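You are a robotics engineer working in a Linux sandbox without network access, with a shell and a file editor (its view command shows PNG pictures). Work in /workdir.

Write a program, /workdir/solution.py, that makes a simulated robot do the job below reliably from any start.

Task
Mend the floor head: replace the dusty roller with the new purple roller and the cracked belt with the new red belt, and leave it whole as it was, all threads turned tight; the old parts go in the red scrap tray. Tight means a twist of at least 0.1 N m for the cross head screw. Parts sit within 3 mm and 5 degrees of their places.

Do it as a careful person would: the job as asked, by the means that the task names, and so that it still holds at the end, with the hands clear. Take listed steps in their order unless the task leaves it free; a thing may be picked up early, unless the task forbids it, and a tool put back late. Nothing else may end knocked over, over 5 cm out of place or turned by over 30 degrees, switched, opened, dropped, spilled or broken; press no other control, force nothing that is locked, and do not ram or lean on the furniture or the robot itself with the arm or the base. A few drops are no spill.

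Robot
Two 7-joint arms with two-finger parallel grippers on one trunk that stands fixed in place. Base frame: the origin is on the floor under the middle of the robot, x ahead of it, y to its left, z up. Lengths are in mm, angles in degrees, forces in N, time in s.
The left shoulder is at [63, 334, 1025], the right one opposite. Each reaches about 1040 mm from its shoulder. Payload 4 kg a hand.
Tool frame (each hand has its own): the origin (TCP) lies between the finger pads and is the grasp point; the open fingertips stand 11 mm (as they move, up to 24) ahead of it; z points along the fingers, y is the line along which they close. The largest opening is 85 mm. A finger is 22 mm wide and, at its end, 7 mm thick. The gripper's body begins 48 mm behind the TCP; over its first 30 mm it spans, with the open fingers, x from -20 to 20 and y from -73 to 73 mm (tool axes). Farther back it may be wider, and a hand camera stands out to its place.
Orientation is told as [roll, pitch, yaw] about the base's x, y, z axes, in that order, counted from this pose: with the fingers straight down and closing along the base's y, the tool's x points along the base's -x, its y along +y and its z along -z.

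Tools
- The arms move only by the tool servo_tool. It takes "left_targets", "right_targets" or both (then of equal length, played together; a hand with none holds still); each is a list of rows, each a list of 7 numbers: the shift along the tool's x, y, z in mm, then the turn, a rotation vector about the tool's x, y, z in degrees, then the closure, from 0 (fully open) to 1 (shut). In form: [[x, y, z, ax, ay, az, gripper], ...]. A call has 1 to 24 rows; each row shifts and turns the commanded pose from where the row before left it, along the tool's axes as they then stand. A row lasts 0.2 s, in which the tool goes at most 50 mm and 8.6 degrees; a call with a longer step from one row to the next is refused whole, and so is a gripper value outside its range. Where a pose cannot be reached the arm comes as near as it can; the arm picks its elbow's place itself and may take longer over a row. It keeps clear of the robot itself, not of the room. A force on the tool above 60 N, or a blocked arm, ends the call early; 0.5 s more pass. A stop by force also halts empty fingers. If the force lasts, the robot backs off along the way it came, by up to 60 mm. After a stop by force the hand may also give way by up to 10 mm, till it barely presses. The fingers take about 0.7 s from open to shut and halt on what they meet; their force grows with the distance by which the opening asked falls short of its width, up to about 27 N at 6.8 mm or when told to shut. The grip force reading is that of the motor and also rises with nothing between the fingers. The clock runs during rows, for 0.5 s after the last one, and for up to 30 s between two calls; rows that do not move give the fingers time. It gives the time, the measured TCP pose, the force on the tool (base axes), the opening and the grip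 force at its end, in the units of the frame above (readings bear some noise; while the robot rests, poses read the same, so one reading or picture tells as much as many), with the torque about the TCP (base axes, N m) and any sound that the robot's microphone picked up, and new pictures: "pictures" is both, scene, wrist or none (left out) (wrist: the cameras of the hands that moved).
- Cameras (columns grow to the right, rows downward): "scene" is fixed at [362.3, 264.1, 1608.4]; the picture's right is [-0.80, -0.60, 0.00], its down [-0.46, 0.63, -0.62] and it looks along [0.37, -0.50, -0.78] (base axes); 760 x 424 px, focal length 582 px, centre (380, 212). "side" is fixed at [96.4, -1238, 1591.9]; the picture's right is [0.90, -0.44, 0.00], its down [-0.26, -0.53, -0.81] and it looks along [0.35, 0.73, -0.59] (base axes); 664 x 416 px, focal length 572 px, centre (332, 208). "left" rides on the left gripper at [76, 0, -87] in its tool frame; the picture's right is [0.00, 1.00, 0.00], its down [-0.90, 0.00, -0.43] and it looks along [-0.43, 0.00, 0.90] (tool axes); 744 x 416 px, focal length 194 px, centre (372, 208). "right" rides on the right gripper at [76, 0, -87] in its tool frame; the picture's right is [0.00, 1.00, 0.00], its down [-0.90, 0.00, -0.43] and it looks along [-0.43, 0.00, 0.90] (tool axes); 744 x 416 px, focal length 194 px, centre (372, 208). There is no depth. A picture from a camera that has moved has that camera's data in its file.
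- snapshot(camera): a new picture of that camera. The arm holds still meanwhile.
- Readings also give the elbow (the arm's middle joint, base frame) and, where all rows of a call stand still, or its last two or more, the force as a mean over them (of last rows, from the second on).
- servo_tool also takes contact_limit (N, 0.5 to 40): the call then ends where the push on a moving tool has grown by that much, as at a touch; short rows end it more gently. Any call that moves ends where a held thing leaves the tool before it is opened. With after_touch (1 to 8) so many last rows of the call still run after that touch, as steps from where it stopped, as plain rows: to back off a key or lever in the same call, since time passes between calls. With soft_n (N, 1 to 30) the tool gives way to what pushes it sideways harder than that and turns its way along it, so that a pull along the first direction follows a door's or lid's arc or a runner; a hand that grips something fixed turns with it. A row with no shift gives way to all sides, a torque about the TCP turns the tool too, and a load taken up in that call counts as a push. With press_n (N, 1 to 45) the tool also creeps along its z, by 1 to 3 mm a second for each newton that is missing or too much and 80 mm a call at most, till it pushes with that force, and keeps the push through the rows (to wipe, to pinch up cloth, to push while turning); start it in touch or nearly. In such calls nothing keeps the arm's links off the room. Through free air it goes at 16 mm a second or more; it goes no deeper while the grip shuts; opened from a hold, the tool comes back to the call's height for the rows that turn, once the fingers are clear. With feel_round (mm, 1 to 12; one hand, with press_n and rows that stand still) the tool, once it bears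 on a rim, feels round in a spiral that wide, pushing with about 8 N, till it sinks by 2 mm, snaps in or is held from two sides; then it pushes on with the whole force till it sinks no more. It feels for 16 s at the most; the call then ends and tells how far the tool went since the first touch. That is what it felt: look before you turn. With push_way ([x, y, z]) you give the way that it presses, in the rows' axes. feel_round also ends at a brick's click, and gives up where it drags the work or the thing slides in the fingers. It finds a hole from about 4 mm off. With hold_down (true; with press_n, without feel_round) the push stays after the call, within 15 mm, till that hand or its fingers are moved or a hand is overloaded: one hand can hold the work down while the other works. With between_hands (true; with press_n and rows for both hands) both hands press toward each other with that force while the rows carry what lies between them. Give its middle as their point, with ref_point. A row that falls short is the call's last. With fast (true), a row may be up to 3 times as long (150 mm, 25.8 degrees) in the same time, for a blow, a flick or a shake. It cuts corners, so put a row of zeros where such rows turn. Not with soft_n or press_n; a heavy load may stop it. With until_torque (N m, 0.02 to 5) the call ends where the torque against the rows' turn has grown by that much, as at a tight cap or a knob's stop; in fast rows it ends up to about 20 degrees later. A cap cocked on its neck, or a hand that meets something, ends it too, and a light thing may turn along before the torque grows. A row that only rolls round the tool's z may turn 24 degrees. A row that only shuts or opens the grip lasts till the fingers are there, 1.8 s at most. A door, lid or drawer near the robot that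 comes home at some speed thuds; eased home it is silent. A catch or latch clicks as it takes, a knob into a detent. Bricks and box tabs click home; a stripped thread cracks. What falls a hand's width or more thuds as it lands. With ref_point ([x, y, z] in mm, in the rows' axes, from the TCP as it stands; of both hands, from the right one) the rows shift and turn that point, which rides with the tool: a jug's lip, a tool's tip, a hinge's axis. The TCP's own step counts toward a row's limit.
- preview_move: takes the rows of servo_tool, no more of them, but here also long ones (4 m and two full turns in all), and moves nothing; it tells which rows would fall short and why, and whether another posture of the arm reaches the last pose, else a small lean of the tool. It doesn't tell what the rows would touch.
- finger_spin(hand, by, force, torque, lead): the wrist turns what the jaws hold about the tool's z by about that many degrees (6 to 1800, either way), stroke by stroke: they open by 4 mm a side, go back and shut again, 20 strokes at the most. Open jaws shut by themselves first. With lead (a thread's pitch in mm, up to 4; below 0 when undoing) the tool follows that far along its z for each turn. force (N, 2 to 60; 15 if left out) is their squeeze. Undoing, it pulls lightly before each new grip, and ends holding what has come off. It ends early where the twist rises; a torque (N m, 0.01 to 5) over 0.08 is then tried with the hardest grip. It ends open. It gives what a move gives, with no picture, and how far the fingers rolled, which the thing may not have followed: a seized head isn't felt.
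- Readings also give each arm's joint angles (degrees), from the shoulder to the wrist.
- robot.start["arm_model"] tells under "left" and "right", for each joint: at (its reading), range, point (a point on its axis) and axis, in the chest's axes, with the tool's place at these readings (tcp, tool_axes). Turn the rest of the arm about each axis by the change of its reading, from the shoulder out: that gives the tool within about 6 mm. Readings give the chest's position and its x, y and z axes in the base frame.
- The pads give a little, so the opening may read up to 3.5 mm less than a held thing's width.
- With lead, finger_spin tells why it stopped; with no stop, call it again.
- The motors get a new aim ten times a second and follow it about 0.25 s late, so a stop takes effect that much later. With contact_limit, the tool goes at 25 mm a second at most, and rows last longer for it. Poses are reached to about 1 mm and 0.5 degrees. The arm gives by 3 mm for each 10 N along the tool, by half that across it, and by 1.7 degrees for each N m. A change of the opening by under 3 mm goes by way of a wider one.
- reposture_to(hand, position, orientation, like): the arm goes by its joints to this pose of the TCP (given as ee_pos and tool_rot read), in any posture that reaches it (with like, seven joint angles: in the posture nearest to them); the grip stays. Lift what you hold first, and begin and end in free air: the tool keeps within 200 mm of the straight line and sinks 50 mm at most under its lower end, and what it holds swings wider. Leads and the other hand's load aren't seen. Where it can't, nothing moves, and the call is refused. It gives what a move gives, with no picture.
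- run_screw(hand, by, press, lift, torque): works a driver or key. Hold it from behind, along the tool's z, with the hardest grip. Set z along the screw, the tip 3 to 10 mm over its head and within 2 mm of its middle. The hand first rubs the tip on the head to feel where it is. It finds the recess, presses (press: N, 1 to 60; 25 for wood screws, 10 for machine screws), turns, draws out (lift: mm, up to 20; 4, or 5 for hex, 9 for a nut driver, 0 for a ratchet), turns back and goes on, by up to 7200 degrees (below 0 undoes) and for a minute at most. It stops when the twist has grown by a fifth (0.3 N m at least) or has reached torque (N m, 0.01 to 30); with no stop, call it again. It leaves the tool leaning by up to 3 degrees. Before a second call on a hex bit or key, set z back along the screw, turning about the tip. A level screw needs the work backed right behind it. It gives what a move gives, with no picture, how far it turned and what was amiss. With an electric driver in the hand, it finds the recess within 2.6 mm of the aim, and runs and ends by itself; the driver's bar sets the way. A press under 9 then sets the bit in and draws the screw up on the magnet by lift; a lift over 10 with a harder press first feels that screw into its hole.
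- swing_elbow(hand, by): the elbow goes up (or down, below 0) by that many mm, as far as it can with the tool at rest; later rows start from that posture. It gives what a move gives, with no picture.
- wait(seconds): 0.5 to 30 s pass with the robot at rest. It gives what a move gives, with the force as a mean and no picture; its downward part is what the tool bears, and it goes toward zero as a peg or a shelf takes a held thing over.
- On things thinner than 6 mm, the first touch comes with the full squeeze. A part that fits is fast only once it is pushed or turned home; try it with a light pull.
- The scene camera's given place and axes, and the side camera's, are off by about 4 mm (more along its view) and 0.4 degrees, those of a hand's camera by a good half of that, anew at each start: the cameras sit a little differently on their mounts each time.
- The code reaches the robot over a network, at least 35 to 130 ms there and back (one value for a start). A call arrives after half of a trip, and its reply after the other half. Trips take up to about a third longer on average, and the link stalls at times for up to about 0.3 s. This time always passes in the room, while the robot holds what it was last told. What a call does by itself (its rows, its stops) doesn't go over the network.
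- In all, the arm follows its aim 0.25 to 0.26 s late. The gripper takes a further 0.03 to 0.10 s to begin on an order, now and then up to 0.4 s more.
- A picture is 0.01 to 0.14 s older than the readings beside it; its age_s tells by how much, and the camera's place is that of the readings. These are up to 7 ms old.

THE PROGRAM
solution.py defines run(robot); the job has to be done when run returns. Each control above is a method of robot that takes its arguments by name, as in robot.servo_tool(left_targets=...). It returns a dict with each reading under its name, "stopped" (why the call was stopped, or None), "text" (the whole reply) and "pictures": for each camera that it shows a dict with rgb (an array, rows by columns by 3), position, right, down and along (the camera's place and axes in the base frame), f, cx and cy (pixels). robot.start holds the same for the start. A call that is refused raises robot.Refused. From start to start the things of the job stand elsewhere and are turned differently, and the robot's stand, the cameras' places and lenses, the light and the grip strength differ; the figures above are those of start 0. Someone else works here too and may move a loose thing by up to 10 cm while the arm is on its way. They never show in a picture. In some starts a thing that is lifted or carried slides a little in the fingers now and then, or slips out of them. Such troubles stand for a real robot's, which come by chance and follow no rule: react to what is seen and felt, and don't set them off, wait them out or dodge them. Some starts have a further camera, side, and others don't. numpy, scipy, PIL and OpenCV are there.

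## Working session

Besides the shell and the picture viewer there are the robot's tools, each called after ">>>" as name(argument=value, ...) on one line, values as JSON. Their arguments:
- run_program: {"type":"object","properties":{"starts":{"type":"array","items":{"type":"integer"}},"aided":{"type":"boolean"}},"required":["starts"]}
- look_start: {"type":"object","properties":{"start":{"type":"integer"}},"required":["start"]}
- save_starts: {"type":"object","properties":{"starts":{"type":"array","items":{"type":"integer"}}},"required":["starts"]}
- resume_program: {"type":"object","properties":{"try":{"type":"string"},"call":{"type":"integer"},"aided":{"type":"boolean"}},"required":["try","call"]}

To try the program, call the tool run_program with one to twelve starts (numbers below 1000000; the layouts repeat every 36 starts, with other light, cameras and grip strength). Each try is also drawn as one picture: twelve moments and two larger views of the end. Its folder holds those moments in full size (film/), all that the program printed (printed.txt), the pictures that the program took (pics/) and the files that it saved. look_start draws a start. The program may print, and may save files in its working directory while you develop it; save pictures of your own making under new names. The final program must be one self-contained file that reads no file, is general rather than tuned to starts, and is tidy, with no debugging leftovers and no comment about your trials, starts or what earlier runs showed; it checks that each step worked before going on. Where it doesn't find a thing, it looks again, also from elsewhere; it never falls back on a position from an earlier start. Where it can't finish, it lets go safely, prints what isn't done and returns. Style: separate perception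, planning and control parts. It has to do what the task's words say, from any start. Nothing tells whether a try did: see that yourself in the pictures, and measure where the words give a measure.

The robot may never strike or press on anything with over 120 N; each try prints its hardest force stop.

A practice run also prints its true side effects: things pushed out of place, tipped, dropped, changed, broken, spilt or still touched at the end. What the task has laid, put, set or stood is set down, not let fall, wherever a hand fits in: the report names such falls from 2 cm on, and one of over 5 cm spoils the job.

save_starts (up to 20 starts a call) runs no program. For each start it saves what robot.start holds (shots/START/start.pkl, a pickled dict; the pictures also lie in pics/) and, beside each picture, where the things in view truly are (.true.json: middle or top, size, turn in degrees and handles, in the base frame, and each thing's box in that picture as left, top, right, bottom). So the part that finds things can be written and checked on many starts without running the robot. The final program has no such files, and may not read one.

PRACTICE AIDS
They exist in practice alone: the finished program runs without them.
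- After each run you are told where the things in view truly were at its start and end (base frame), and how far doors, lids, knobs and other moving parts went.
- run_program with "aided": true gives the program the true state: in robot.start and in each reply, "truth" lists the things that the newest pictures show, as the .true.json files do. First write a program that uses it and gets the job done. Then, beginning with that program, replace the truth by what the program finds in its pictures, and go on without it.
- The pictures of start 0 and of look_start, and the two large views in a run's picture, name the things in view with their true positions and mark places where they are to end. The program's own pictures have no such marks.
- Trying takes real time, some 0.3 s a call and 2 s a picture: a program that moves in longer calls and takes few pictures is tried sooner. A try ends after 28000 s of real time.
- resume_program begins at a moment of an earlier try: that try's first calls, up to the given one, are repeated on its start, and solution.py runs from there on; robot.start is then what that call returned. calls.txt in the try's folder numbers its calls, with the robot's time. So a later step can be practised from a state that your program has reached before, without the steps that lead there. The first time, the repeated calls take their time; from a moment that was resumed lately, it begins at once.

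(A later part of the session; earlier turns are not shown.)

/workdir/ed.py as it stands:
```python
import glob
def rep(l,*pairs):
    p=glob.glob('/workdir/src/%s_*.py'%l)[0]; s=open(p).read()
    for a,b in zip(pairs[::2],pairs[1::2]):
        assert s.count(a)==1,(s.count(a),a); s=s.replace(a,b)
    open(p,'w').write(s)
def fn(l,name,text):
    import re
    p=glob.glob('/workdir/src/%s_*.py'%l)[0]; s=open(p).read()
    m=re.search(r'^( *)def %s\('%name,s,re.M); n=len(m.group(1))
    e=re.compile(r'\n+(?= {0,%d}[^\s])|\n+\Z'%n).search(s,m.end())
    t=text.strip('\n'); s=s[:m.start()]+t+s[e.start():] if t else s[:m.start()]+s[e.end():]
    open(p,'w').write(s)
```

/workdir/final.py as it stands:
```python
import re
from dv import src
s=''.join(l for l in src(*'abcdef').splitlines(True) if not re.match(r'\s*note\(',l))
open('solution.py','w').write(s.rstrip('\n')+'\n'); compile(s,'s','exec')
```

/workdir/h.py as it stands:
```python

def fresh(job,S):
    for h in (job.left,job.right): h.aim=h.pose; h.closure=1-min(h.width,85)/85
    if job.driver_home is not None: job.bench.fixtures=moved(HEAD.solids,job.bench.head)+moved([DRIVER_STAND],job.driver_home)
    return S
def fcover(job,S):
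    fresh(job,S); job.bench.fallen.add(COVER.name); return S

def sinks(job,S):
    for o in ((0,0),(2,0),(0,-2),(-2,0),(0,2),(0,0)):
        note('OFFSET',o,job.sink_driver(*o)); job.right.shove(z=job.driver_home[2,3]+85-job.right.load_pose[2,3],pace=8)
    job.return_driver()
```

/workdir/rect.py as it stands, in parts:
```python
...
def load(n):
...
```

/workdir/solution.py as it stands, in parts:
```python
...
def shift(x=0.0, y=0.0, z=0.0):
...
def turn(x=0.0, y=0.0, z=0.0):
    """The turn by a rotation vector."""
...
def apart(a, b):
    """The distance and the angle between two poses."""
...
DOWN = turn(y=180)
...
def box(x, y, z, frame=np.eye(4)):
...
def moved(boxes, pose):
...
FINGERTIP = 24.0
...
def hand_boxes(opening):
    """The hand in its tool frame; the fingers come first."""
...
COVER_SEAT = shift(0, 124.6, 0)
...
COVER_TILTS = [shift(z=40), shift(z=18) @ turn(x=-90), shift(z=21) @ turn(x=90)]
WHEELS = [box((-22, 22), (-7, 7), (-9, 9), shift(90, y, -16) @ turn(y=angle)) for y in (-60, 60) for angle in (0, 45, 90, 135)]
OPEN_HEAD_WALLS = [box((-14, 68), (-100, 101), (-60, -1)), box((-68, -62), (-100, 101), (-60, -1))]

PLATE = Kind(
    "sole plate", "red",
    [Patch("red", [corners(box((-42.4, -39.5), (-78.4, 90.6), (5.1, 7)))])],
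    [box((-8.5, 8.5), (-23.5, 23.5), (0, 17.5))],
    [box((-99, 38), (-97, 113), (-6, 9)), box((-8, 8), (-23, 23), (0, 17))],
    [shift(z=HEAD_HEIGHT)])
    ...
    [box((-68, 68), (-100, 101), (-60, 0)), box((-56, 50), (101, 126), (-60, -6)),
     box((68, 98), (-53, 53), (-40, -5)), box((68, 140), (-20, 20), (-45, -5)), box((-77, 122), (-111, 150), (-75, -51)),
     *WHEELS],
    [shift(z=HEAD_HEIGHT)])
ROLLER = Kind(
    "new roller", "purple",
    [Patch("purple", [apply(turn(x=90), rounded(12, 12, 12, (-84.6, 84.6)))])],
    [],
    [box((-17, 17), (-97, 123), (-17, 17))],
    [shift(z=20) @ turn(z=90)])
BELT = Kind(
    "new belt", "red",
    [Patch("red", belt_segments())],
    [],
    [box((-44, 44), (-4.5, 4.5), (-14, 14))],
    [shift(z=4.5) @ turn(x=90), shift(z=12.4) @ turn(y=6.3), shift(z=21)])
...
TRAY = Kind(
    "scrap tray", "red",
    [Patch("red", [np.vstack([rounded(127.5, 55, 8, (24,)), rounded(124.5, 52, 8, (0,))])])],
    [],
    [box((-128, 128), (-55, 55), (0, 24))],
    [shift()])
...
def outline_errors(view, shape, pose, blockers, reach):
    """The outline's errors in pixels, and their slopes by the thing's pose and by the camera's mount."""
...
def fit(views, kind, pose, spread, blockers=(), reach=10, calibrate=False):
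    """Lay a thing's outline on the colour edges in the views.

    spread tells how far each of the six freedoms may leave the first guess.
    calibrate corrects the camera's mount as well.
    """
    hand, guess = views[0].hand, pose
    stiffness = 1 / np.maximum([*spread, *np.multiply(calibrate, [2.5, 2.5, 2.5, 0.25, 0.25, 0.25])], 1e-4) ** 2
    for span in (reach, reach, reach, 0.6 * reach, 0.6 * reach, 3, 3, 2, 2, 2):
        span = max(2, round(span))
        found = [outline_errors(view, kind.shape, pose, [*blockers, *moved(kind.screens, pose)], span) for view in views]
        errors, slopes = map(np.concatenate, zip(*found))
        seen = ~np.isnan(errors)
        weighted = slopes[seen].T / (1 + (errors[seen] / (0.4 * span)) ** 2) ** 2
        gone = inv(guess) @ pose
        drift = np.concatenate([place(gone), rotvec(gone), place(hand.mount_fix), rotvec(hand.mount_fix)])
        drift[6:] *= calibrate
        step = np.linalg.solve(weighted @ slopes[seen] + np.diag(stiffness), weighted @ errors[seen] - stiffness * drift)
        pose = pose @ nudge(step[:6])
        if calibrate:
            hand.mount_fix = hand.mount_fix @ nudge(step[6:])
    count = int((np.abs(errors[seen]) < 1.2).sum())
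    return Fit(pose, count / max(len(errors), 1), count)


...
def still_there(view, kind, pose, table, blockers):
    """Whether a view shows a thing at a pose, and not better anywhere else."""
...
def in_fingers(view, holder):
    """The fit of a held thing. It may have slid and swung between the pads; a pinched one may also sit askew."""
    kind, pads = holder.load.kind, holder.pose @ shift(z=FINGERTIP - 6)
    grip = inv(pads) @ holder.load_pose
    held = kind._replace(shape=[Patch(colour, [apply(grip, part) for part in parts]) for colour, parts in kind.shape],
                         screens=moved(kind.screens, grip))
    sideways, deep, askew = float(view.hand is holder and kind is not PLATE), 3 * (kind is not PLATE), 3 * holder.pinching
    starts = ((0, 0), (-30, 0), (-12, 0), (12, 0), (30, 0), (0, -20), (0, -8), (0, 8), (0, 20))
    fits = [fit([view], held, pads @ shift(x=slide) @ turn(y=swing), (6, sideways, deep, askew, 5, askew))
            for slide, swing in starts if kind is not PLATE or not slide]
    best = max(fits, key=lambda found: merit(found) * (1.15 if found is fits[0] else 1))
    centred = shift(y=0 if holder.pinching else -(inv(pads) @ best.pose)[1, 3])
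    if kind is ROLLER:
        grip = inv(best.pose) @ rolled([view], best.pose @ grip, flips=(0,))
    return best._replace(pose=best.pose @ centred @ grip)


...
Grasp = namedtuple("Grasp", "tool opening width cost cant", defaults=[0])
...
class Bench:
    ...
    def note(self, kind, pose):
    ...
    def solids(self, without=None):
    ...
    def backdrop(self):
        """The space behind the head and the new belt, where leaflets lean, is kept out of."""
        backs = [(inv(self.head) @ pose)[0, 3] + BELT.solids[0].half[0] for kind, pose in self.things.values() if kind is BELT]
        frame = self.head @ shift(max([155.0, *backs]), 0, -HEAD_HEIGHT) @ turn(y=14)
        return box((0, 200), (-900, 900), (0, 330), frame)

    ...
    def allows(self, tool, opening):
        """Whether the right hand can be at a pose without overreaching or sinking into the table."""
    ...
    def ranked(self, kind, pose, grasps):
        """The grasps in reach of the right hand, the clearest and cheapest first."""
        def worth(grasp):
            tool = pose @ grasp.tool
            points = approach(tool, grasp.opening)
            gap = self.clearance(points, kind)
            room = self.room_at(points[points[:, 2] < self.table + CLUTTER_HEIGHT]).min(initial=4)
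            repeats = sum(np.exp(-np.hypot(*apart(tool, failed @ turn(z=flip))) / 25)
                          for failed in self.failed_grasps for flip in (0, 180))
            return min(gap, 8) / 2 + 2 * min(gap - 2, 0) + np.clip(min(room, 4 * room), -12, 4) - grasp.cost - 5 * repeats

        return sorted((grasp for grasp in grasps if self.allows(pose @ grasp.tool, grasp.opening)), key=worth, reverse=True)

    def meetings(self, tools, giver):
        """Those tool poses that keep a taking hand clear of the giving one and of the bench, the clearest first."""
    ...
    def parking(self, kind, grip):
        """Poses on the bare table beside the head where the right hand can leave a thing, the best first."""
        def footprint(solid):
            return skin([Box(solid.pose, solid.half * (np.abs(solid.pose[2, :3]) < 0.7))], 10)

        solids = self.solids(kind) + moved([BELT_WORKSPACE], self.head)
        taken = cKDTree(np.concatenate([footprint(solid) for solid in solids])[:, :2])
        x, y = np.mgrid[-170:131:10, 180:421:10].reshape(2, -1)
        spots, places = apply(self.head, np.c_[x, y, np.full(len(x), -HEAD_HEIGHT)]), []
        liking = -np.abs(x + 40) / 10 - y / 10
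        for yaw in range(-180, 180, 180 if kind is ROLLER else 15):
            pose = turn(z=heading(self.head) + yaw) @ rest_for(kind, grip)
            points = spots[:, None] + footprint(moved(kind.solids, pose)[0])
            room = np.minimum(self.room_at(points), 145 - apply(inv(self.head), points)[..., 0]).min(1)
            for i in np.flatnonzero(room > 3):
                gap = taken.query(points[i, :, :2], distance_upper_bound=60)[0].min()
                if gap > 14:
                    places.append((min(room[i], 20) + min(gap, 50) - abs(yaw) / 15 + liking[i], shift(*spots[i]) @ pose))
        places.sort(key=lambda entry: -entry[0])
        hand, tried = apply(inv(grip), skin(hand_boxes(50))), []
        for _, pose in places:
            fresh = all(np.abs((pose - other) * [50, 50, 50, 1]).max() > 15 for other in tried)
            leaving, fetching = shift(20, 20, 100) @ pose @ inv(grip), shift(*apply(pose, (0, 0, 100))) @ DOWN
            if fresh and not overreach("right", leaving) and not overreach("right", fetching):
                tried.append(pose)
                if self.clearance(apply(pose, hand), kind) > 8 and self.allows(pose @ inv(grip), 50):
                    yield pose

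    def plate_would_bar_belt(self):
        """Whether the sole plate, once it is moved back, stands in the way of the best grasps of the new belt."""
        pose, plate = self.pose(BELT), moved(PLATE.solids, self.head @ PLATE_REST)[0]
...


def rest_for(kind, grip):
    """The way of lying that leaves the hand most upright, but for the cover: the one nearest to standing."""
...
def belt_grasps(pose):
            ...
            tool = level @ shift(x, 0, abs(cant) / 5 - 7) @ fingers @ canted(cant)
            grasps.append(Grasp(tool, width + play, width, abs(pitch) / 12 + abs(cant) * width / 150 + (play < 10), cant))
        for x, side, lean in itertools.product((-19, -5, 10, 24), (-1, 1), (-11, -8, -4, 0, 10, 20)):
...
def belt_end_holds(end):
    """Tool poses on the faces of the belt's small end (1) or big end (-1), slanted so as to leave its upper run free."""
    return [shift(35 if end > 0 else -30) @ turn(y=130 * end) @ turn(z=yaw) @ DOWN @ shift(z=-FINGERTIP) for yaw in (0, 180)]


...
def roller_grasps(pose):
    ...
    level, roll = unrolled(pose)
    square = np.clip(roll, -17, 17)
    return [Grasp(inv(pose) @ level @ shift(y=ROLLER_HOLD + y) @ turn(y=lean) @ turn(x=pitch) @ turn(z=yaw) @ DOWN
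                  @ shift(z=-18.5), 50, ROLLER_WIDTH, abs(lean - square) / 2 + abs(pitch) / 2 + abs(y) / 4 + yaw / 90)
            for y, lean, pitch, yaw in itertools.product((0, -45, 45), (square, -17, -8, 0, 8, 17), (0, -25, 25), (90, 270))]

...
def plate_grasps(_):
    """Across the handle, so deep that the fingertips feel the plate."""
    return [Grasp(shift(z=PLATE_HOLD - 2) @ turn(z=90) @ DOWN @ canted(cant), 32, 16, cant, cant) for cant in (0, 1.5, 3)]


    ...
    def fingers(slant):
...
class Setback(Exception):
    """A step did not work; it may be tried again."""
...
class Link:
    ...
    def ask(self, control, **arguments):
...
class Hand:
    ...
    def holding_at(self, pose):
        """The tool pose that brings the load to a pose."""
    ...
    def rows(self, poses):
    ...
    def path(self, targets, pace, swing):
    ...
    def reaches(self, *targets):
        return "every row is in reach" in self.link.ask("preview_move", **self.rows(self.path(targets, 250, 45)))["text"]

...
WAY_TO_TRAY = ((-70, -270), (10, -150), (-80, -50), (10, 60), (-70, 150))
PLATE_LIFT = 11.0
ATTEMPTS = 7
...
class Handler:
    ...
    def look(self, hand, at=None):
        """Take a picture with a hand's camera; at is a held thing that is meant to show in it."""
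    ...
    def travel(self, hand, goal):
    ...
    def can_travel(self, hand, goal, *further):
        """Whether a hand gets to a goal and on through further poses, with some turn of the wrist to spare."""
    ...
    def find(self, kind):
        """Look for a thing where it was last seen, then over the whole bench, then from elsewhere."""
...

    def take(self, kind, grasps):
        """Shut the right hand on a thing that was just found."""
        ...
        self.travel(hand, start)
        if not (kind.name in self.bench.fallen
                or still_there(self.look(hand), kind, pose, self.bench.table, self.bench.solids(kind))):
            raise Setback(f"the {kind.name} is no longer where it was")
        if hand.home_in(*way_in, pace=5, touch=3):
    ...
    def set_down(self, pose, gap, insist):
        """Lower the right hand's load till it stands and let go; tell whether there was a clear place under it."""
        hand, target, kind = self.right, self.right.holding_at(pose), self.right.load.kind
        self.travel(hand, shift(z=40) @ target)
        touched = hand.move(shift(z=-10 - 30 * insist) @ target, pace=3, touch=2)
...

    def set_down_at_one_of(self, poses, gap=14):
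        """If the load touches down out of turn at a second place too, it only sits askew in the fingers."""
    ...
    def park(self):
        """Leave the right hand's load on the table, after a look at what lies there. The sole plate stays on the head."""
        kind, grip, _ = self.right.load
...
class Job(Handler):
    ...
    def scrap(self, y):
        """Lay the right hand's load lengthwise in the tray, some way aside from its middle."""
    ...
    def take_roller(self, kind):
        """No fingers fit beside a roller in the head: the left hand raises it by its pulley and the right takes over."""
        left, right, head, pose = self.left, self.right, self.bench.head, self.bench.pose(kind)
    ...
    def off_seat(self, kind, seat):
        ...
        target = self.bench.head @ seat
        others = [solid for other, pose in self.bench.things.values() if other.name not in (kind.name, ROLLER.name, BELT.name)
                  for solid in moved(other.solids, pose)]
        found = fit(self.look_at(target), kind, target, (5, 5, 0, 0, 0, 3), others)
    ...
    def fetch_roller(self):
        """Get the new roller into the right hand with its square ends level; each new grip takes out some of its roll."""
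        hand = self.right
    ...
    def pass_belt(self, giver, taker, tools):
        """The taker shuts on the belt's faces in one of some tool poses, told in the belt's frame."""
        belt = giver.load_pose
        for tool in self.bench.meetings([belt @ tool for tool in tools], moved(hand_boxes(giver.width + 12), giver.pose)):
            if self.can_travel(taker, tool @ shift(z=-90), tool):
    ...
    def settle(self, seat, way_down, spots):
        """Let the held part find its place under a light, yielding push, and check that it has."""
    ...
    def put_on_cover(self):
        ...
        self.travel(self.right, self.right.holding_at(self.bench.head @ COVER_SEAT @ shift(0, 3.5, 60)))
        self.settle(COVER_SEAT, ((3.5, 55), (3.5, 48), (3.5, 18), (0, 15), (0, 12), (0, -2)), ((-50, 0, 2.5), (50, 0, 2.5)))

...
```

```bash
cd /workdir && python - <<'E'
import glob,pickle,re,numpy as np
first={'purple roller':7,'red belt':8,'red scrap tray':99,'electric cross screwdriver':2}
for r in sorted(glob.glob('runs/05[36]_*')+glob.glob('runs/064_*')):
    step={};s=0
    for l in open(r+'/log.txt'):
        if l.startswith('STEP'): s=int(l.split()[1])
        if ' VIEW ' in l: step[int(l.split()[2])]=s
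    f=open(r+'/views.pkl','rb'); P={}; i=0; seen=set()
    while True:
        try: T=pickle.load(f)['truth'] or []
        except EOFError: break
        for t in T:
            n=t['name']
            if n in first and step[i]<first[n] or n=='yellow belt cover' and 4<step[i]<9:
                d=np.linalg.norm(np.subtract(t['centre'],P.setdefault(n,t['centre'])))
                if d>6 and n not in seen: seen.add(n); print(r[5:],n,'step',step[i],'%.0f'%d,end=' | ')
        i+=1
E
python - <<'E'
from ed import *
rep('b','''WHEELS = [box((-22, 22), (-7, 7), (-9, 9), shift(90, y, -16) @ turn(y=angle)) for y in (-60, 60) for angle in (0, 45, 90, 135)]''',
'''WHEELS = [box((-22, 22), (-7, 7), (-9, 9), shift(90, y, -16) @ turn(y=angle))
          for y in (-60, 60) for angle in (0, 45, 90, 135)]''',
''' box((-77, 122), (-111, 150), (-75, -51)),
     *WHEELS],''','''
     box((-77, 122), (-111, 150), (-75, -51)), *WHEELS],''')
rep('c','''        found = [outline_errors(view, kind.shape, pose, [*blockers, *moved(kind.screens, pose)], span) for view in views]
''','''        screens = [*blockers, *moved(kind.screens, pose)]
        found = [outline_errors(view, kind.shape, pose, screens, span) for view in views]
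''','''np.diag(stiffness), weighted @ errors''','''np.diag(stiffness),
                               weighted @ errors''',
'''    sideways, deep, askew = float(view.hand is holder and kind is not PLATE), 3 * (kind is not PLATE), 3 * holder.pinching
''','''    sideways = float(view.hand is holder and kind is not PLATE)
    deep, askew = 3 * (kind is not PLATE), 3 * holder.pinching
''')
rep('d','''        backs = [(inv(self.head) @ pose)[0, 3] + BELT.solids[0].half[0] for kind, pose in self.things.values() if kind is BELT]''',
'''        backs = [(inv(self.head) @ pose)[0, 3] + BELT.solids[0].half[0]
                 for kind, pose in self.things.values() if kind is BELT]''',
'''            return min(gap, 8) / 2 + 2 * min(gap - 2, 0) + np.clip(min(room, 4 * room), -12, 4) - grasp.cost - 5 * repeats''',
'''            freedom = min(gap, 8) / 2 + 2 * min(gap - 2, 0) + np.clip(min(room, 4 * room), -12, 4)
            return freedom - grasp.cost - 5 * repeats''',
'''        return sorted((grasp for grasp in grasps if self.allows(pose @ grasp.tool, grasp.opening)), key=worth, reverse=True)''',
'''        possible = (grasp for grasp in grasps if self.allows(pose @ grasp.tool, grasp.opening))
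        return sorted(possible, key=worth, reverse=True)''',
'''                    places.append((min(room[i], 20) + min(gap, 50) - abs(yaw) / 15 + liking[i], shift(*spots[i]) @ pose))''',
'''                    worth = min(room[i], 20) + min(gap, 50) - abs(yaw) / 15 + liking[i]
                    places.append((worth, shift(*spots[i]) @ pose))''',
'''            grasps.append(Grasp(tool, width + play, width, abs(pitch) / 12 + abs(cant) * width / 150 + (play < 10), cant))''',
'''            cost = abs(pitch) / 12 + abs(cant) * width / 150 + (play < 10)
            grasps.append(Grasp(tool, width + play, width, cost, cant))''',
'''    """Tool poses on the faces of the belt's small end (1) or big end (-1), slanted so as to leave its upper run free."""''',
'''    """Tool poses on the faces of the belt's small end (1) or big end (-1), slanted to leave its upper run free."""''',
''' @ DOWN @ shift(z=-FINGERTIP) for yaw in (0, 180)]''',''' @ DOWN @ shift(z=-FINGERTIP)
            for yaw in (0, 180)]''',
'''    square = np.clip(roll, -17, 17)
''','''    square = np.clip(roll, -17, 17)
    leans = square, -17, -8, 0, 8, 17
''','(square, -17, -8, 0, 8, 17), (0, -25, 25)','leans, (0, -25, 25)',
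'''32, 16, cant, cant) for cant in (0, 1.5, 3)]''','''32, 16, cant, cant)
            for cant in (0, 1.5, 3)]''',
'''    def plate_would_bar_belt(self):''','''    def tray_places(self, kind, grip, aside, now):
        """Poses of a held thing lengthwise in the tray, some way aside from its middle; the lesser turn first."""
        tray, rest = self.pose(TRAY), rest_for(kind, grip)
        spot = tray @ turn(z=0 if tray[0, 0] > 0 else 180) @ shift(0, aside, 4)
        centred = shift(x=-(rest @ kind.solids[0].pose)[0, 3]) @ rest
        return sorted((spot @ turn(z=yaw) @ centred for yaw in (0, 180)), key=lambda pose: apart(pose, now)[1])

    def plate_would_bar_belt(self):''')
rep('e','''        return "every row is in reach" in self.link.ask("preview_move", **self.rows(self.path(targets, 250, 45)))["text"]''',
'''        preview = self.link.ask("preview_move", **self.rows(self.path(targets, 250, 45)))
        return "every row is in reach" in preview["text"]''')
rep('f','''"""Leave the right hand's load on the table, after a look at what lies there. The sole plate stays on the head."""''',
'''"""Leave the right hand's load on the table, after a look at what lies there. The plate stays on the head."""''',
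'''the left hand raises it by its pulley and the right takes over.''','''the left hand raises it by its pulley for the right one.''',
'''self.bench.things.values() if other.name not in (kind.name, ROLLER.name, BELT.name)
                  for solid''','''self.bench.things.values()
                  if other.name not in (kind.name, ROLLER.name, BELT.name) for solid''',
'''with its square ends level; each new grip takes out some of its roll.''','''with its square ends level; each new grip lessens its roll.''',
'''        belt = giver.load_pose
        for tool in self.bench.meetings([belt @ tool for tool in tools], moved(hand_boxes(giver.width + 12), giver.pose)):''',
'''        belt, giving_hand = giver.load_pose, moved(hand_boxes(giver.width + 12), giver.pose)
        for tool in self.bench.meetings([belt @ tool for tool in tools], giving_hand):''',
'''        self.settle(COVER_SEAT, ((3.5, 55), (3.5, 48), (3.5, 18), (0, 15), (0, 12), (0, -2)), ((-50''',
'''        way_down = (3.5, 55), (3.5, 48), (3.5, 18), (0, 15), (0, 12), (0, -2)
        self.settle(COVER_SEAT, way_down, ((-50''',
'''        if not (kind.name in self.bench.fallen
                or still_there(self.look(hand), kind, pose, self.bench.table, self.bench.solids(kind))):
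''','''        if kind.name not in self.bench.fallen and self.has_moved(kind):
''','''    def take(self, kind, grasps):''','''    def has_moved(self, kind):
        """Whether the right hand, now that it has come near, sees a thing no longer where it was."""
        bench = self.bench
        return not still_there(self.look(self.right), kind, bench.pose(kind), bench.table, bench.solids(kind))

    def take(self, kind, grasps):''')
fn('f','set_down_at_one_of','''    def within_reach(self, poses):
        """Those of the first few poses to which the right hand can bring its load."""
        hand = self.right
        return (pose for pose in itertools.islice(poses, 40) if self.can_travel(hand, hand.holding_at(pose)))

    def set_down_at_one_of(self, poses, gap=14):
        """If the load touches down out of turn at a second place too, it only sits askew in the fingers."""
        refused = []
        elsewhere = (pose for pose in poses if all(np.hypot(*apart(pose, other)) > 50 for other in refused))
        for pose in self.within_reach(elsewhere):
            if self.set_down(pose, gap, insist=bool(refused)):
                return
            refused.append(pose)
        raise Setback(f"there is no room for the {self.right.load.kind.name}")
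''')
fn('f','scrap','''    def scrap(self, aside):
        """Lay the right hand's load in the tray, after a last look from above it."""
        hand, (kind, grip, _) = self.right, self.right.load

        def places():
            return self.bench.tray_places(kind, grip, aside, hand.load_pose)

        for pose in itertools.islice(self.within_reach(places()), 1):
            self.travel(hand, shift(z=HOVER) @ hand.holding_at(pose))
        if self.has_moved(TRAY):
            note("TRAY MOVED")
            self.find(TRAY)
        self.set_down_at_one_of(places(), gap=7)
        if kind.name in self.bench.fallen:
            raise Setback(f"the {kind.name} may not lie in the tray")
''')
rep('f','self.travel(hand, shift(z=40) @ target)','self.travel(hand, shift(z=HOVER) @ target)','PLATE_LIFT = 11.0','HOVER = 40.0\nPLATE_LIFT = 11.0')
E
echo; python final.py; python chk.py | grep -v "in top"; awk 'length>120{print FNR": "$0}' solution.py; python mk.py 14 7
```

```text
053_start37 electric cross screwdriver step 1 381 | 053_start38 electric cross screwdriver step 1 383 | 053_start39 electric cross screwdriver step 1 384 | 053_start43 electric cross screwdriver step 1 381 | 053_start45 electric cross screwdriver step 1 383 | 053_start45 red belt step 3 200 | 053_start52 electric cross screwdriver step 1 382 | 053_start56 electric cross screwdriver step 1 382 | 053_start60 electric cross screwdriver step 1 383 | 053_start60 red belt step 3 383 | 056_start55 red belt step 2 356 | 056_start56 purple roller step 4 85 | 064_start52 red belt step 1 96 | 
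unknown attrs set()
```

```bash
cd /workdir && python mk.py 14 7 && python chk.py | grep -v "in top" ; wc -l solution.py; ls runs | tail -5
```

```text
unknown attrs set()
unused fcover
unused sinks
2025 solution.py
064_start68
064_start69
064_start71
065_start59
066_start67
```

>>> run_program(starts=[74,82,87,56,79,80,83,88,89,90,91,97], aided=false)

```text
start 74: the program ran to its end; ended at 257 s after 126 calls; force stops 0; side effects: fh driver power is still touched; picture: runs/067_start74/film.png
truly, at the start (base frame, mm): purple roller middle [694.0, -57.0, 738.0], turned 170.0 degrees; red belt middle [504.0, -199.0, 724.0], turned -110.0 degrees; yellow belt cover middle [685.0, -146.0, 767.0], turned -90.0 degrees; grey sole plate middle [685.0, -263.0, 786.0], turned -90.0 degrees; cross head screw middle [693.0, -188.0, 781.0], turned -90.0 degrees; cross head screw middle [693.0, -354.0, 781.0], turned -90.0 degrees; cross head screw middle [741.0, -205.0, 781.0], turned -90.0 degrees; cross head screw middle [741.0, -340.0, 781.0], turned -90.0 degrees; dusty roller middle [647.0, -253.0, 760.0], turned -90.0 degrees; scrap top [658.0, -570.0, 724.0], turned -90.0 degrees; yellow bristle strip middle [610.0, -725.0, 785.0], turned -90.0 degrees; red scrap tray middle [658.0, -570.0, 732.0], turned -90.0 degrees; green bristle strip middle [660.0, -725.0, 785.0], turned -90.0 degrees; green bristle strip middle [710.0, -725.0, 785.0], turned -90.0 degrees; electric cross screwdriver middle [829.0, -460.0, 879.0], turned -90.0 degrees; way bar (green end pushed in: it drives in; red: o middle [834.0, -460.0, 828.0], slid to -5.0 (shut -5.0, open 5.0)
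truly, at the end (base frame, mm): purple roller middle [694.0, -57.0, 738.0], turned 170.0 degrees; red belt middle [504.0, -199.0, 724.0], turned -110.0 degrees; yellow belt cover middle [685.0, -146.0, 767.0], turned -90.0 degrees; grey sole plate middle [685.0, -263.0, 786.0], turned -90.0 degrees; cross head screw middle [693.0, -188.0, 786.0], turned -9.0 degrees; cross head screw middle [693.0, -354.0, 786.0], turned -87.0 degrees; cross head screw middle [741.0, -205.0, 786.0], turned -34.0 degrees; cross head screw middle [741.0, -340.0, 786.0], turned -128.0 degrees; dusty roller middle [647.0, -253.0, 760.0], turned -90.0 degrees; scrap top [658.0, -570.0, 724.0], turned -90.0 degrees; electric cross screwdriver middle [626.0, -146.0, 947.0], turned -90.0 degrees; way bar (green end pushed in: it drives in; red: o middle [638.0, -146.0, 898.0], slid to -5.0 (shut -5.0, open 5.0); electric cross screwdriver shaft middle [641.0, -146.0, 844.0], turned to 11780.7 degrees (shut 0.0, open 360.0); leaflet middle [892.0, -118.0, 868.0], turned -89.0 degrees; blue mailer right inner wall middle [560.0, 381.0, 721.0], turned to 0.0 degrees (shut 90.0, open 0.0); address label middle [713.0, 250.0, 795.0], turned -90.0 degrees
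truly, parts that move: way bar (green end pushed in: it drives in; red: o slides from -5 (shut) to 5 (open) mm: -5 at the start, -5 to -5 on the way, -5 at the end; blue mailer right front ear turns from 90 (shut) to 0 (open) degrees: -0 at the start, -0 to -0 on the way, -0 at the end; blue mailer right wall top turns from 90 (shut) to 0 (open) degrees: 0 at the start, 0 to 0 on the way, 0 at the end; blue mailer right inner wall turns from 90 (shut) to 0 (open) degrees: 0 at the start, 0 to 0 on the way, 0 at the end; blue mailer right outer wall turns from 90 (shut) to 0 (open) degrees: -0 at the start, -0 to -0 on the way, -0 at the end; electric cross screwdriver shaft turns from 0 (shut) to 360 (open) degrees: 0 at the start, 0 to 11780.7 on the way, 11780.7 at the end; blue mailer front wall turns from 90 (shut) to 0 (open) degrees: 0 at the start, 0 to 0 on the way, 0 at the end
FAILED ["3:screwdriver's bit is not to be", "3:screwdriver's bit is not to be"]

start 82: the program ran to its end; ended at 895 s after 451 calls; force stops 0; side effects: none; picture: runs/067_start82/film.png
truly, at the start (base frame, mm): purple roller middle [674.0, -68.0, 738.0], turned 6.0 degrees; red belt middle [584.0, -435.0, 741.0], turned -90.0 degrees; yellow belt cover middle [685.0, -146.0, 767.0], turned -90.0 degrees; grey sole plate middle [685.0, -263.0, 786.0], turned -90.0 degrees; cross head screw middle [693.0, -188.0, 781.0], turned -90.0 degrees; cross head screw middle [741.0, -205.0, 781.0], turned -90.0 degrees; cross head screw middle [741.0, -340.0, 781.0], turned -90.0 degrees; dusty roller middle [647.0, -253.0, 760.0], turned -90.0 degrees; scrap top [658.0, -570.0, 724.0], turned -90.0 degrees; yellow bristle strip middle [610.0, -725.0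, 785.0], turned -90.0 degrees; red scrap tray middle [658.0, -570.0, 732.0], turned -90.0 degrees; green bristle strip middle [660.0, -725.0, 785.0], turned -90.0 degrees; electric cross screwdriver middle [829.0, -460.0, 879.0], turned -90.0 degrees; green bristle strip middle [710.0, -725.0, 785.0], turned -90.0 degrees; way bar (green end pushed in: it drives in; red: o middle [834.0, -460.0, 828.0], slid to -5.0 (shut -5.0, open 5.0); yellow bristle strip middle [760.0, -725.0, 785.0], turned -90.0 degrees
truly, at the end (base frame, mm): purple roller middle [647.0, -253.0, 760.0], turned -90.0 degrees; red belt middle [677.0, -149.0, 760.0], turned -90.0 degrees; yellow belt cover middle [686.0, -146.0, 767.0], turned -90.0 degrees; grey sole plate middle [685.0, -263.0, 786.0], turned -90.0 degrees; cross head screw middle [693.0, -188.0, 781.0], turned -4.0 degrees; cross head screw middle [741.0, -205.0, 781.0], turned -110.0 degrees; cross head screw middle [741.0, -340.0, 781.0], turned -24.0 degrees; dusty roller middle [660.0, -590.0, 742.0], turned -180.0 degrees; cracked belt middle [658.0, -545.0, 737.0], turned -90.0 degrees; scrap top [658.0, -569.0, 724.0], turned -90.0 degrees; blue mailer right front ear middle [476.0, 461.0, 721.0], turned to -0.0 degrees (shut 90.0, open 0.0); blue mailer right wall top middle [560.0, 415.0, 721.0], turned to 0.0 degrees (shut 90.0, open 0.0); blue mailer right inner wall middle [560.0, 381.0, 721.0], turned to 0.0 degrees (shut 90.0, open 0.0); blue mailer right outer wall middle [560.0, 450.0, 721.0], turned to -0.0 degrees (shut 90.0, open 0.0); electric cross screwdriver middle [826.0, -457.0, 879.0], turned -90.0 degrees; red scrap tray middle [658.0, -569.0, 732.0], turned -90.0 degrees
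truly, parts that move: way bar (green end pushed in: it drives in; red: o slides from -5 (shut) to 5 (open) mm: -5 at the start, -5 to 5 on the way, 5 at the end; blue mailer right front ear turns from 90 (shut) to 0 (open) degrees: -0 at the start, -0 to -0 on the way, -0 at the end; blue mailer right wall top turns from 90 (shut) to 0 (open) degrees: 0 at the start, 0 to 0 on the way, 0 at the end; blue mailer right inner wall turns from 90 (shut) to 0 (open) degrees: 0 at the start, 0 to 0 on the way, 0 at the end; blue mailer right outer wall turns from 90 (shut) to 0 (open) degrees: -0 at the start, -0 to -0 on the way, -0 at the end; electric cross screwdriver shaft turns from 0 (shut) to 360 (open) degrees: 0 at the start, 0 to 11478.3 on the way, 4447.2 at the end; blue mailer front wall turns from 90 (shut) to 0 (open) degrees: 0 at the start, 0 to 0 on the way, 0 at the end
ok 0

start 87: the program ran to its end; ended at 902 s after 455 calls; force stops 0; side effects: none; picture: runs/067_start87/film.png
truly, at the start (base frame, mm): purple roller middle [717.0, -46.0, 738.0], turned -3.0 degrees; red belt middle [582.0, -404.0, 724.0], turned -30.0 degrees; yellow belt cover middle [685.0, -146.0, 767.0], turned -90.0 degrees; grey sole plate middle [685.0, -263.0, 786.0], turned -90.0 degrees; cross head screw middle [693.0, -188.0, 781.0], turned -90.0 degrees; cross head screw middle [741.0, -205.0, 781.0], turned -90.0 degrees; dusty roller middle [647.0, -253.0, 760.0], turned -90.0 degrees; scrap top [658.0, -570.0, 724.0], turned -90.0 degrees; red scrap tray middle [658.0, -570.0, 732.0], turned -90.0 degrees; electric cross screwdriver middle [829.0, -460.0, 879.0], turned -90.0 degrees; yellow bristle strip middle [610.0, -725.0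, 785.0], turned -90.0 degrees; green bristle strip middle [660.0, -725.0, 785.0], turned -90.0 degrees; way bar (green end pushed in: it drives in; red: o middle [834.0, -460.0, 828.0], slid to -5.0 (shut -5.0, open 5.0); green bristle strip middle [710.0, -725.0, 785.0], turned -90.0 degrees; electric cross screwdriver shaft middle [828.0, -460.0, 775.0], turned to 0.0 degrees (shut 0.0, open 360.0); yellow bristle strip middle [760.0, -725.0, 785.0], turned -90.0 degrees
truly, at the end (base frame, mm): purple roller middle [647.0, -254.0, 760.0], turned -90.0 degrees; red belt middle [676.0, -149.0, 760.0], turned -89.0 degrees; yellow belt cover middle [685.0, -146.0, 767.0], turned -90.0 degrees; grey sole plate middle [685.0, -263.0, 786.0], turned -90.0 degrees; cross head screw middle [693.0, -188.0, 781.0], turned -13.0 degrees; cross head screw middle [741.0, -205.0, 781.0], turned 72.0 degrees; dusty roller middle [657.0, -591.0, 742.0], turned -180.0 degrees; cracked belt middle [659.0, -545.0, 737.0], turned -89.0 degrees; scrap top [658.0, -569.0, 724.0], turned -90.0 degrees; blue mailer right front ear middle [477.0, 461.0, 721.0], turned to -0.0 degrees (shut 90.0, open 0.0); blue mailer right wall top middle [560.0, 415.0, 721.0], turned to 0.0 degrees (shut 90.0, open 0.0); blue mailer right inner wall middle [560.0, 381.0, 721.0], turned to 0.0 degrees (shut 90.0, open 0.0); blue mailer right outer wall middle [560.0, 450.0, 721.0], turned to -0.0 degrees (shut 90.0, open 0.0); electric cross screwdriver middle [831.0, -460.0, 879.0], turned -91.0 degrees; red scrap tray middle [658.0, -569.0, 732.0], turned -90.0 degrees; blue mailer front wall middle [475.0, 580.0, 721.0], turned to 0.0 degrees (shut 90.0, open 0.0)
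truly, parts that move: way bar (green end pushed in: it drives in; red: o slides from -5 (shut) to 5 (open) mm: -5 at the start, -5 to 5 on the way, 5 at the end; electric cross screwdriver shaft turns from 0 (shut) to 360 (open) degrees: 0 at the start, 0 to 11692.7 on the way, 4377.4 at the end; blue mailer right front ear turns from 90 (shut) to 0 (open) degrees: -0 at the start, -0 to -0 on the way, -0 at the end; blue mailer right wall top turns from 90 (shut) to 0 (open) degrees: 0 at the start, 0 to 0 on the way, 0 at the end; blue mailer right inner wall turns from 90 (shut) to 0 (open) degrees: 0 at the start, 0 to 0 on the way, 0 at the end; blue mailer right outer wall turns from 90 (shut) to 0 (open) degrees: -0 at the start, -0 to -0 on the way, -0 at the end; blue mailer front wall turns from 90 (shut) to 0 (open) degrees: 0 at the start, 0 to 0 on the way, 0 at the end; blue mailer right back ear turns from 90 (shut) to 0 (open) degrees: 0 at the start, 0 to 0 on the way, 0 at the end
ok 0

start 56: the program ran to its end; ended at 690 s after 338 calls; force stops 0; side effects: fh roll worn is still touched; picture: runs/067_start56/film.png
truly, at the start (base frame, mm): purple roller middle [604.0, -30.0, 738.0], turned -28.0 degrees; red belt middle [539.0, -486.0, 724.0], turned 148.0 degrees; yellow belt cover middle [685.0, -146.0, 767.0], turned -90.0 degrees; grey sole plate middle [685.0, -263.0, 786.0], turned -90.0 degrees; dusty roller middle [647.0, -253.0, 760.0], turned -90.0 degrees; scrap top [658.0, -570.0, 724.0], turned -90.0 degrees; electric cross screwdriver middle [829.0, -460.0, 879.0], turned -90.0 degrees; red scrap tray middle [658.0, -570.0, 732.0], turned -90.0 degrees; address label middle [713.0, 250.0, 795.0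], turned -90.0 degrees; yellow bristle strip middle [610.0, -725.0, 785.0], turned -90.0 degrees; way bar (green end pushed in: it drives in; red: o middle [834.0, -460.0, 828.0], slid to -5.0 (shut -5.0, open 5.0); green bristle strip middle [660.0, -725.0, 785.0], turned -90.0 degrees; label feeder middle [761.0, 250.0, 757.0], turned -90.0 degrees; green bristle strip middle [710.0, -725.0, 785.0], turned -90.0 degrees
truly, at the end (base frame, mm): purple roller middle [604.0, -30.0, 738.0], turned -28.0 degrees; red belt middle [539.0, -486.0, 724.0], turned 148.0 degrees; yellow belt cover middle [593.0, 78.0, 747.0], turned -120.0 degrees; grey sole plate middle [750.0, -282.0, 792.0], turned -90.0 degrees; cross head screw middle [758.0, -206.0, 787.0], turned -72.0 degrees; cross head screw middle [757.0, -372.0, 787.0], turned -130.0 degrees; cross head screw middle [806.0, -223.0, 788.0], turned 142.0 degrees; cross head screw middle [806.0, -359.0, 788.0], turned -180.0 degrees; dusty roller middle [647.0, -253.0, 774.0], turned -90.0 degrees; cracked belt middle [658.0, -544.0, 737.0], turned -90.0 degrees; scrap top [658.0, -570.0, 724.0], turned -90.0 degrees; electric cross screwdriver middle [830.0, -461.0, 879.0], turned -90.0 degrees; way bar (green end pushed in: it drives in; red: o middle [834.0, -461.0, 828.0], slid to -5.0 (shut -5.0, open 5.0); electric cross screwdriver shaft middle [828.0, -461.0, 775.0], turned to 11477.6 degrees (shut 0.0, open 360.0); leaflet middle [907.0, -135.0, 868.0], turned -90.0 degrees; red scrap tray middle [658.0, -570.0, 732.0], turned -90.0 degrees
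truly, parts that move: way bar (green end pushed in: it drives in; red: o slides from -5 (shut) to 5 (open) mm: -5 at the start, -5 to -5 on the way, -5 at the end; blue mailer right front ear turns from 90 (shut) to 0 (open) degrees: -0 at the start, -0 to -0 on the way, -0 at the end; blue mailer right wall top turns from 90 (shut) to 0 (open) degrees: 0 at the start, 0 to 0 on the way, 0 at the end; blue mailer right inner wall turns from 90 (shut) to 0 (open) degrees: 0 at the start, 0 to 0 on the way, 0 at the end; blue mailer right outer wall turns from 90 (shut) to 0 (open) degrees: -0 at the start, -0 to -0 on the way, -0 at the end; blue mailer front wall turns from 90 (shut) to 0 (open) degrees: 0 at the start, 0 to 0 on the way, 0 at the end; blue mailer right back ear turns from 90 (shut) to 0 (open) degrees: 0 at the start, 0 to 0 on the way, 0 at the end; electric cross screwdriver shaft turns from 0 (shut) to 360 (open) degrees: 0 at the start, 0 to 11477.6 on the way, 11477.6 at the end
FAILED ['6:fingers missed the dusty rolle', '6:fingers missed the dusty rolle']

start 79: the program ran to its end; ended at 903 s after 450 calls; force stops 0; side effects: none; picture: runs/067_start79/film.png
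truly, at the start (base frame, mm): purple roller middle [552.0, -248.0, 743.0], turned -90.0 degrees; red belt middle [500.0, -442.0, 724.0], turned 11.0 degrees; yellow belt cover middle [685.0, -146.0, 767.0], turned -90.0 degrees; grey sole plate middle [685.0, -263.0, 786.0], turned -90.0 degrees; cross head screw middle [693.0, -188.0, 781.0], turned -90.0 degrees; cross head screw middle [741.0, -205.0, 781.0], turned -90.0 degrees; dusty roller middle [647.0, -253.0, 760.0], turned -90.0 degrees; scrap top [658.0, -570.0, 724.0], turned -90.0 degrees; electric cross screwdriver middle [829.0, -460.0, 879.0], turned -90.0 degrees; red scrap tray middle [658.0, -570.0, 732.0], turned -90.0 degrees; yellow bristle strip middle [610.0, -725.0, 785.0], turned -90.0 degrees; green bristle strip middle [660.0, -725.0, 785.0], turned -90.0 degrees; green bristle strip middle [710.0, -725.0, 785.0], turned -90.0 degrees
truly, at the end (base frame, mm): purple roller middle [647.0, -254.0, 760.0], turned -90.0 degrees; red belt middle [676.0, -149.0, 760.0], turned -90.0 degrees; yellow belt cover middle [685.0, -146.0, 767.0], turned -90.0 degrees; grey sole plate middle [685.0, -264.0, 786.0], turned -90.0 degrees; cross head screw middle [693.0, -188.0, 781.0], turned 66.0 degrees; cross head screw middle [741.0, -205.0, 781.0], turned 172.0 degrees; dusty roller middle [659.0, -586.0, 742.0], turned 0.0 degrees; cracked belt middle [659.0, -545.0, 737.0], turned -90.0 degrees; scrap top [658.0, -571.0, 724.0], turned -90.0 degrees; blue mailer right front ear middle [477.0, 461.0, 721.0], turned to -0.0 degrees (shut 90.0, open 0.0); blue mailer right wall top middle [560.0, 415.0, 721.0], turned to 0.0 degrees (shut 90.0, open 0.0); blue mailer right inner wall middle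 [560.0, 381.0, 721.0], turned to 0.0 degrees (shut 90.0, open 0.0); blue mailer right outer wall middle [560.0, 450.0, 721.0], turned to -0.0 degrees (shut 90.0, open 0.0); electric cross screwdriver middle [830.0, -459.0, 879.0], turned -90.0 degrees; red scrap tray middle [658.0, -571.0, 732.0], turned -90.0 degrees; yellow bristle strip middle [610.0, -725.0, 785.0], turned -90.0 degrees
truly, parts that move: blue mailer right front ear turns from 90 (shut) to 0 (open) degrees: -0 at the start, -0 to -0 on the way, -0 at the end; blue mailer right wall top turns from 90 (shut) to 0 (open) degrees: 0 at the start, 0 to 0 on the way, 0 at the end; blue mailer right inner wall turns from 90 (shut) to 0 (open) degrees: 0 at the start, 0 to 0 on the way, 0 at the end; blue mailer right outer wall turns from 90 (shut) to 0 (open) degrees: -0 at the start, -0 to -0 on the way, -0 at the end; blue mailer front wall turns from 90 (shut) to 0 (open) degrees: 0 at the start, 0 to 0 on the way, 0 at the end; way bar (green end pushed in: it drives in; red: o slides from -5 (shut) to 5 (open) mm: -5 at the start, -5 to 5 on the way, 5 at the end; electric cross screwdriver shaft turns from 0 (shut) to 360 (open) degrees: 0 at the start, 0 to 11461.3 on the way, 4132.4 at the end; blue mailer right back ear turns from 90 (shut) to 0 (open) degrees: 0 at the start, 0 to 0 on the way, 0 at the end
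ok 0

start 80: the program ran to its end; ended at 956 s after 495 calls; force stops 0; side effects: none; picture: runs/067_start80/film.png
truly, at the start (base frame, mm): purple roller middle [552.0, -248.0, 743.0], turned -90.0 degrees; red belt middle [499.0, -423.0, 724.0], turned -29.0 degrees; yellow belt cover middle [685.0, -146.0, 767.0], turned -90.0 degrees; grey sole plate middle [685.0, -263.0, 786.0], turned -90.0 degrees; cross head screw middle [693.0, -188.0, 781.0], turned -90.0 degrees; cross head screw middle [741.0, -205.0, 781.0], turned -90.0 degrees; dusty roller middle [647.0, -253.0, 760.0], turned -90.0 degrees; scrap top [658.0, -570.0, 724.0], turned -90.0 degrees; yellow bristle strip middle [610.0, -725.0, 785.0], turned -90.0 degrees; green bristle strip middle [660.0, -725.0, 785.0], turned -90.0 degrees; red scrap tray middle [658.0, -570.0, 732.0], turned -90.0 degrees; green bristle strip middle [710.0, -725.0, 785.0], turned -90.0 degrees; electric cross screwdriver middle [829.0, -460.0, 879.0], turned -90.0 degrees; yellow bristle strip middle [760.0, -725.0, 785.0], turned -90.0 degrees; way bar (green end pushed in: it drives in; red: o middle [834.0, -460.0, 828.0], slid to -5.0 (shut -5.0, open 5.0); electric cross screwdriver shaft middle [828.0, -460.0, 775.0], turned to 0.0 degrees (shut 0.0, open 360.0)
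truly, at the end (base frame, mm): purple roller middle [647.0, -253.0, 760.0], turned -90.0 degrees; red belt middle [676.0, -148.0, 760.0], turned -89.0 degrees; yellow belt cover middle [686.0, -146.0, 767.0], turned -90.0 degrees; grey sole plate middle [685.0, -263.0, 786.0], turned -90.0 degrees; cross head screw middle [693.0, -188.0, 781.0], turned 138.0 degrees; dusty roller middle [661.0, -584.0, 742.0], turned 0.0 degrees; cracked belt middle [659.0, -544.0, 737.0], turned -89.0 degrees; scrap top [659.0, -571.0, 724.0], turned -90.0 degrees; blue mailer right front ear middle [476.0, 461.0, 721.0], turned to -0.0 degrees (shut 90.0, open 0.0); blue mailer right wall top middle [560.0, 415.0, 721.0], turned to 0.0 degrees (shut 90.0, open 0.0); blue mailer right inner wall middle [560.0, 381.0, 721.0], turned to 0.0 degrees (shut 90.0, open 0.0); blue mailer right outer wall middle [560.0, 450.0, 721.0], turned to -0.0 degrees (shut 90.0, open 0.0); electric cross screwdriver middle [827.0, -463.0, 879.0], turned -76.0 degrees; red scrap tray middle [659.0, -571.0, 732.0], turned -90.0 degrees; yellow bristle strip middle [610.0, -725.0, 785.0], turned -90.0 degrees; blue mailer front wall middle [475.0, 580.0, 721.0], turned to 0.0 degrees (shut 90.0, open 0.0)
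truly, parts that move: way bar (green end pushed in: it drives in; red: o slides from -5 (shut) to 5 (open) mm: -5 at the start, -5 to 5 on the way, 5 at the end; electric cross screwdriver shaft turns from 0 (shut) to 360 (open) degrees: 0 at the start, 0 to 11532.9 on the way, 2989.6 at the end; blue mailer right front ear turns from 90 (shut) to 0 (open) degrees: -0 at the start, -0 to -0 on the way, -0 at the end; blue mailer right wall top turns from 90 (shut) to 0 (open) degrees: 0 at the start, 0 to 0 on the way, 0 at the end; blue mailer right inner wall turns from 90 (shut) to 0 (open) degrees: 0 at the start, 0 to 0 on the way, 0 at the end; blue mailer right outer wall turns from 90 (shut) to 0 (open) degrees: -0 at the start, -0 to -0 on the way, -0 at the end; blue mailer front wall turns from 90 (shut) to 0 (open) degrees: 0 at the start, 0 to 0 on the way, 0 at the end; blue mailer right back ear turns from 90 (shut) to 0 (open) degrees: 0 at the start, 0 to 0 on the way, 0 at the end
ok 2

start 83: the program ran to its end; ended at 916 s after 459 calls; force stops 0; side effects: none; picture: runs/067_start83/film.png
truly, at the start (base frame, mm): purple roller middle [552.0, -248.0, 743.0], turned -90.0 degrees; red belt middle [503.0, -303.0, 724.0], turned -38.0 degrees; yellow belt cover middle [685.0, -146.0, 767.0], turned -90.0 degrees; grey sole plate middle [685.0, -263.0, 786.0], turned -90.0 degrees; dusty roller middle [647.0, -253.0, 760.0], turned -90.0 degrees; scrap top [658.0, -570.0, 724.0], turned -90.0 degrees; address label middle [713.0, 250.0, 795.0], turned -90.0 degrees; red scrap tray middle [658.0, -570.0, 732.0], turned -90.0 degrees; electric cross screwdriver middle [829.0, -460.0, 879.0], turned -90.0 degrees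; yellow bristle strip middle [610.0, -725.0, 785.0], turned -90.0 degrees; label feeder middle [761.0, 250.0, 757.0], turned -90.0 degrees; way bar (green end pushed in: it drives in; red: o middle [834.0, -460.0, 828.0], slid to -5.0 (shut -5.0, open 5.0); green bristle strip middle [660.0, -725.0, 785.0], turned -90.0 degrees; electric cross screwdriver shaft middle [828.0, -460.0, 775.0], turned to 0.0 degrees (shut 0.0, open 360.0)
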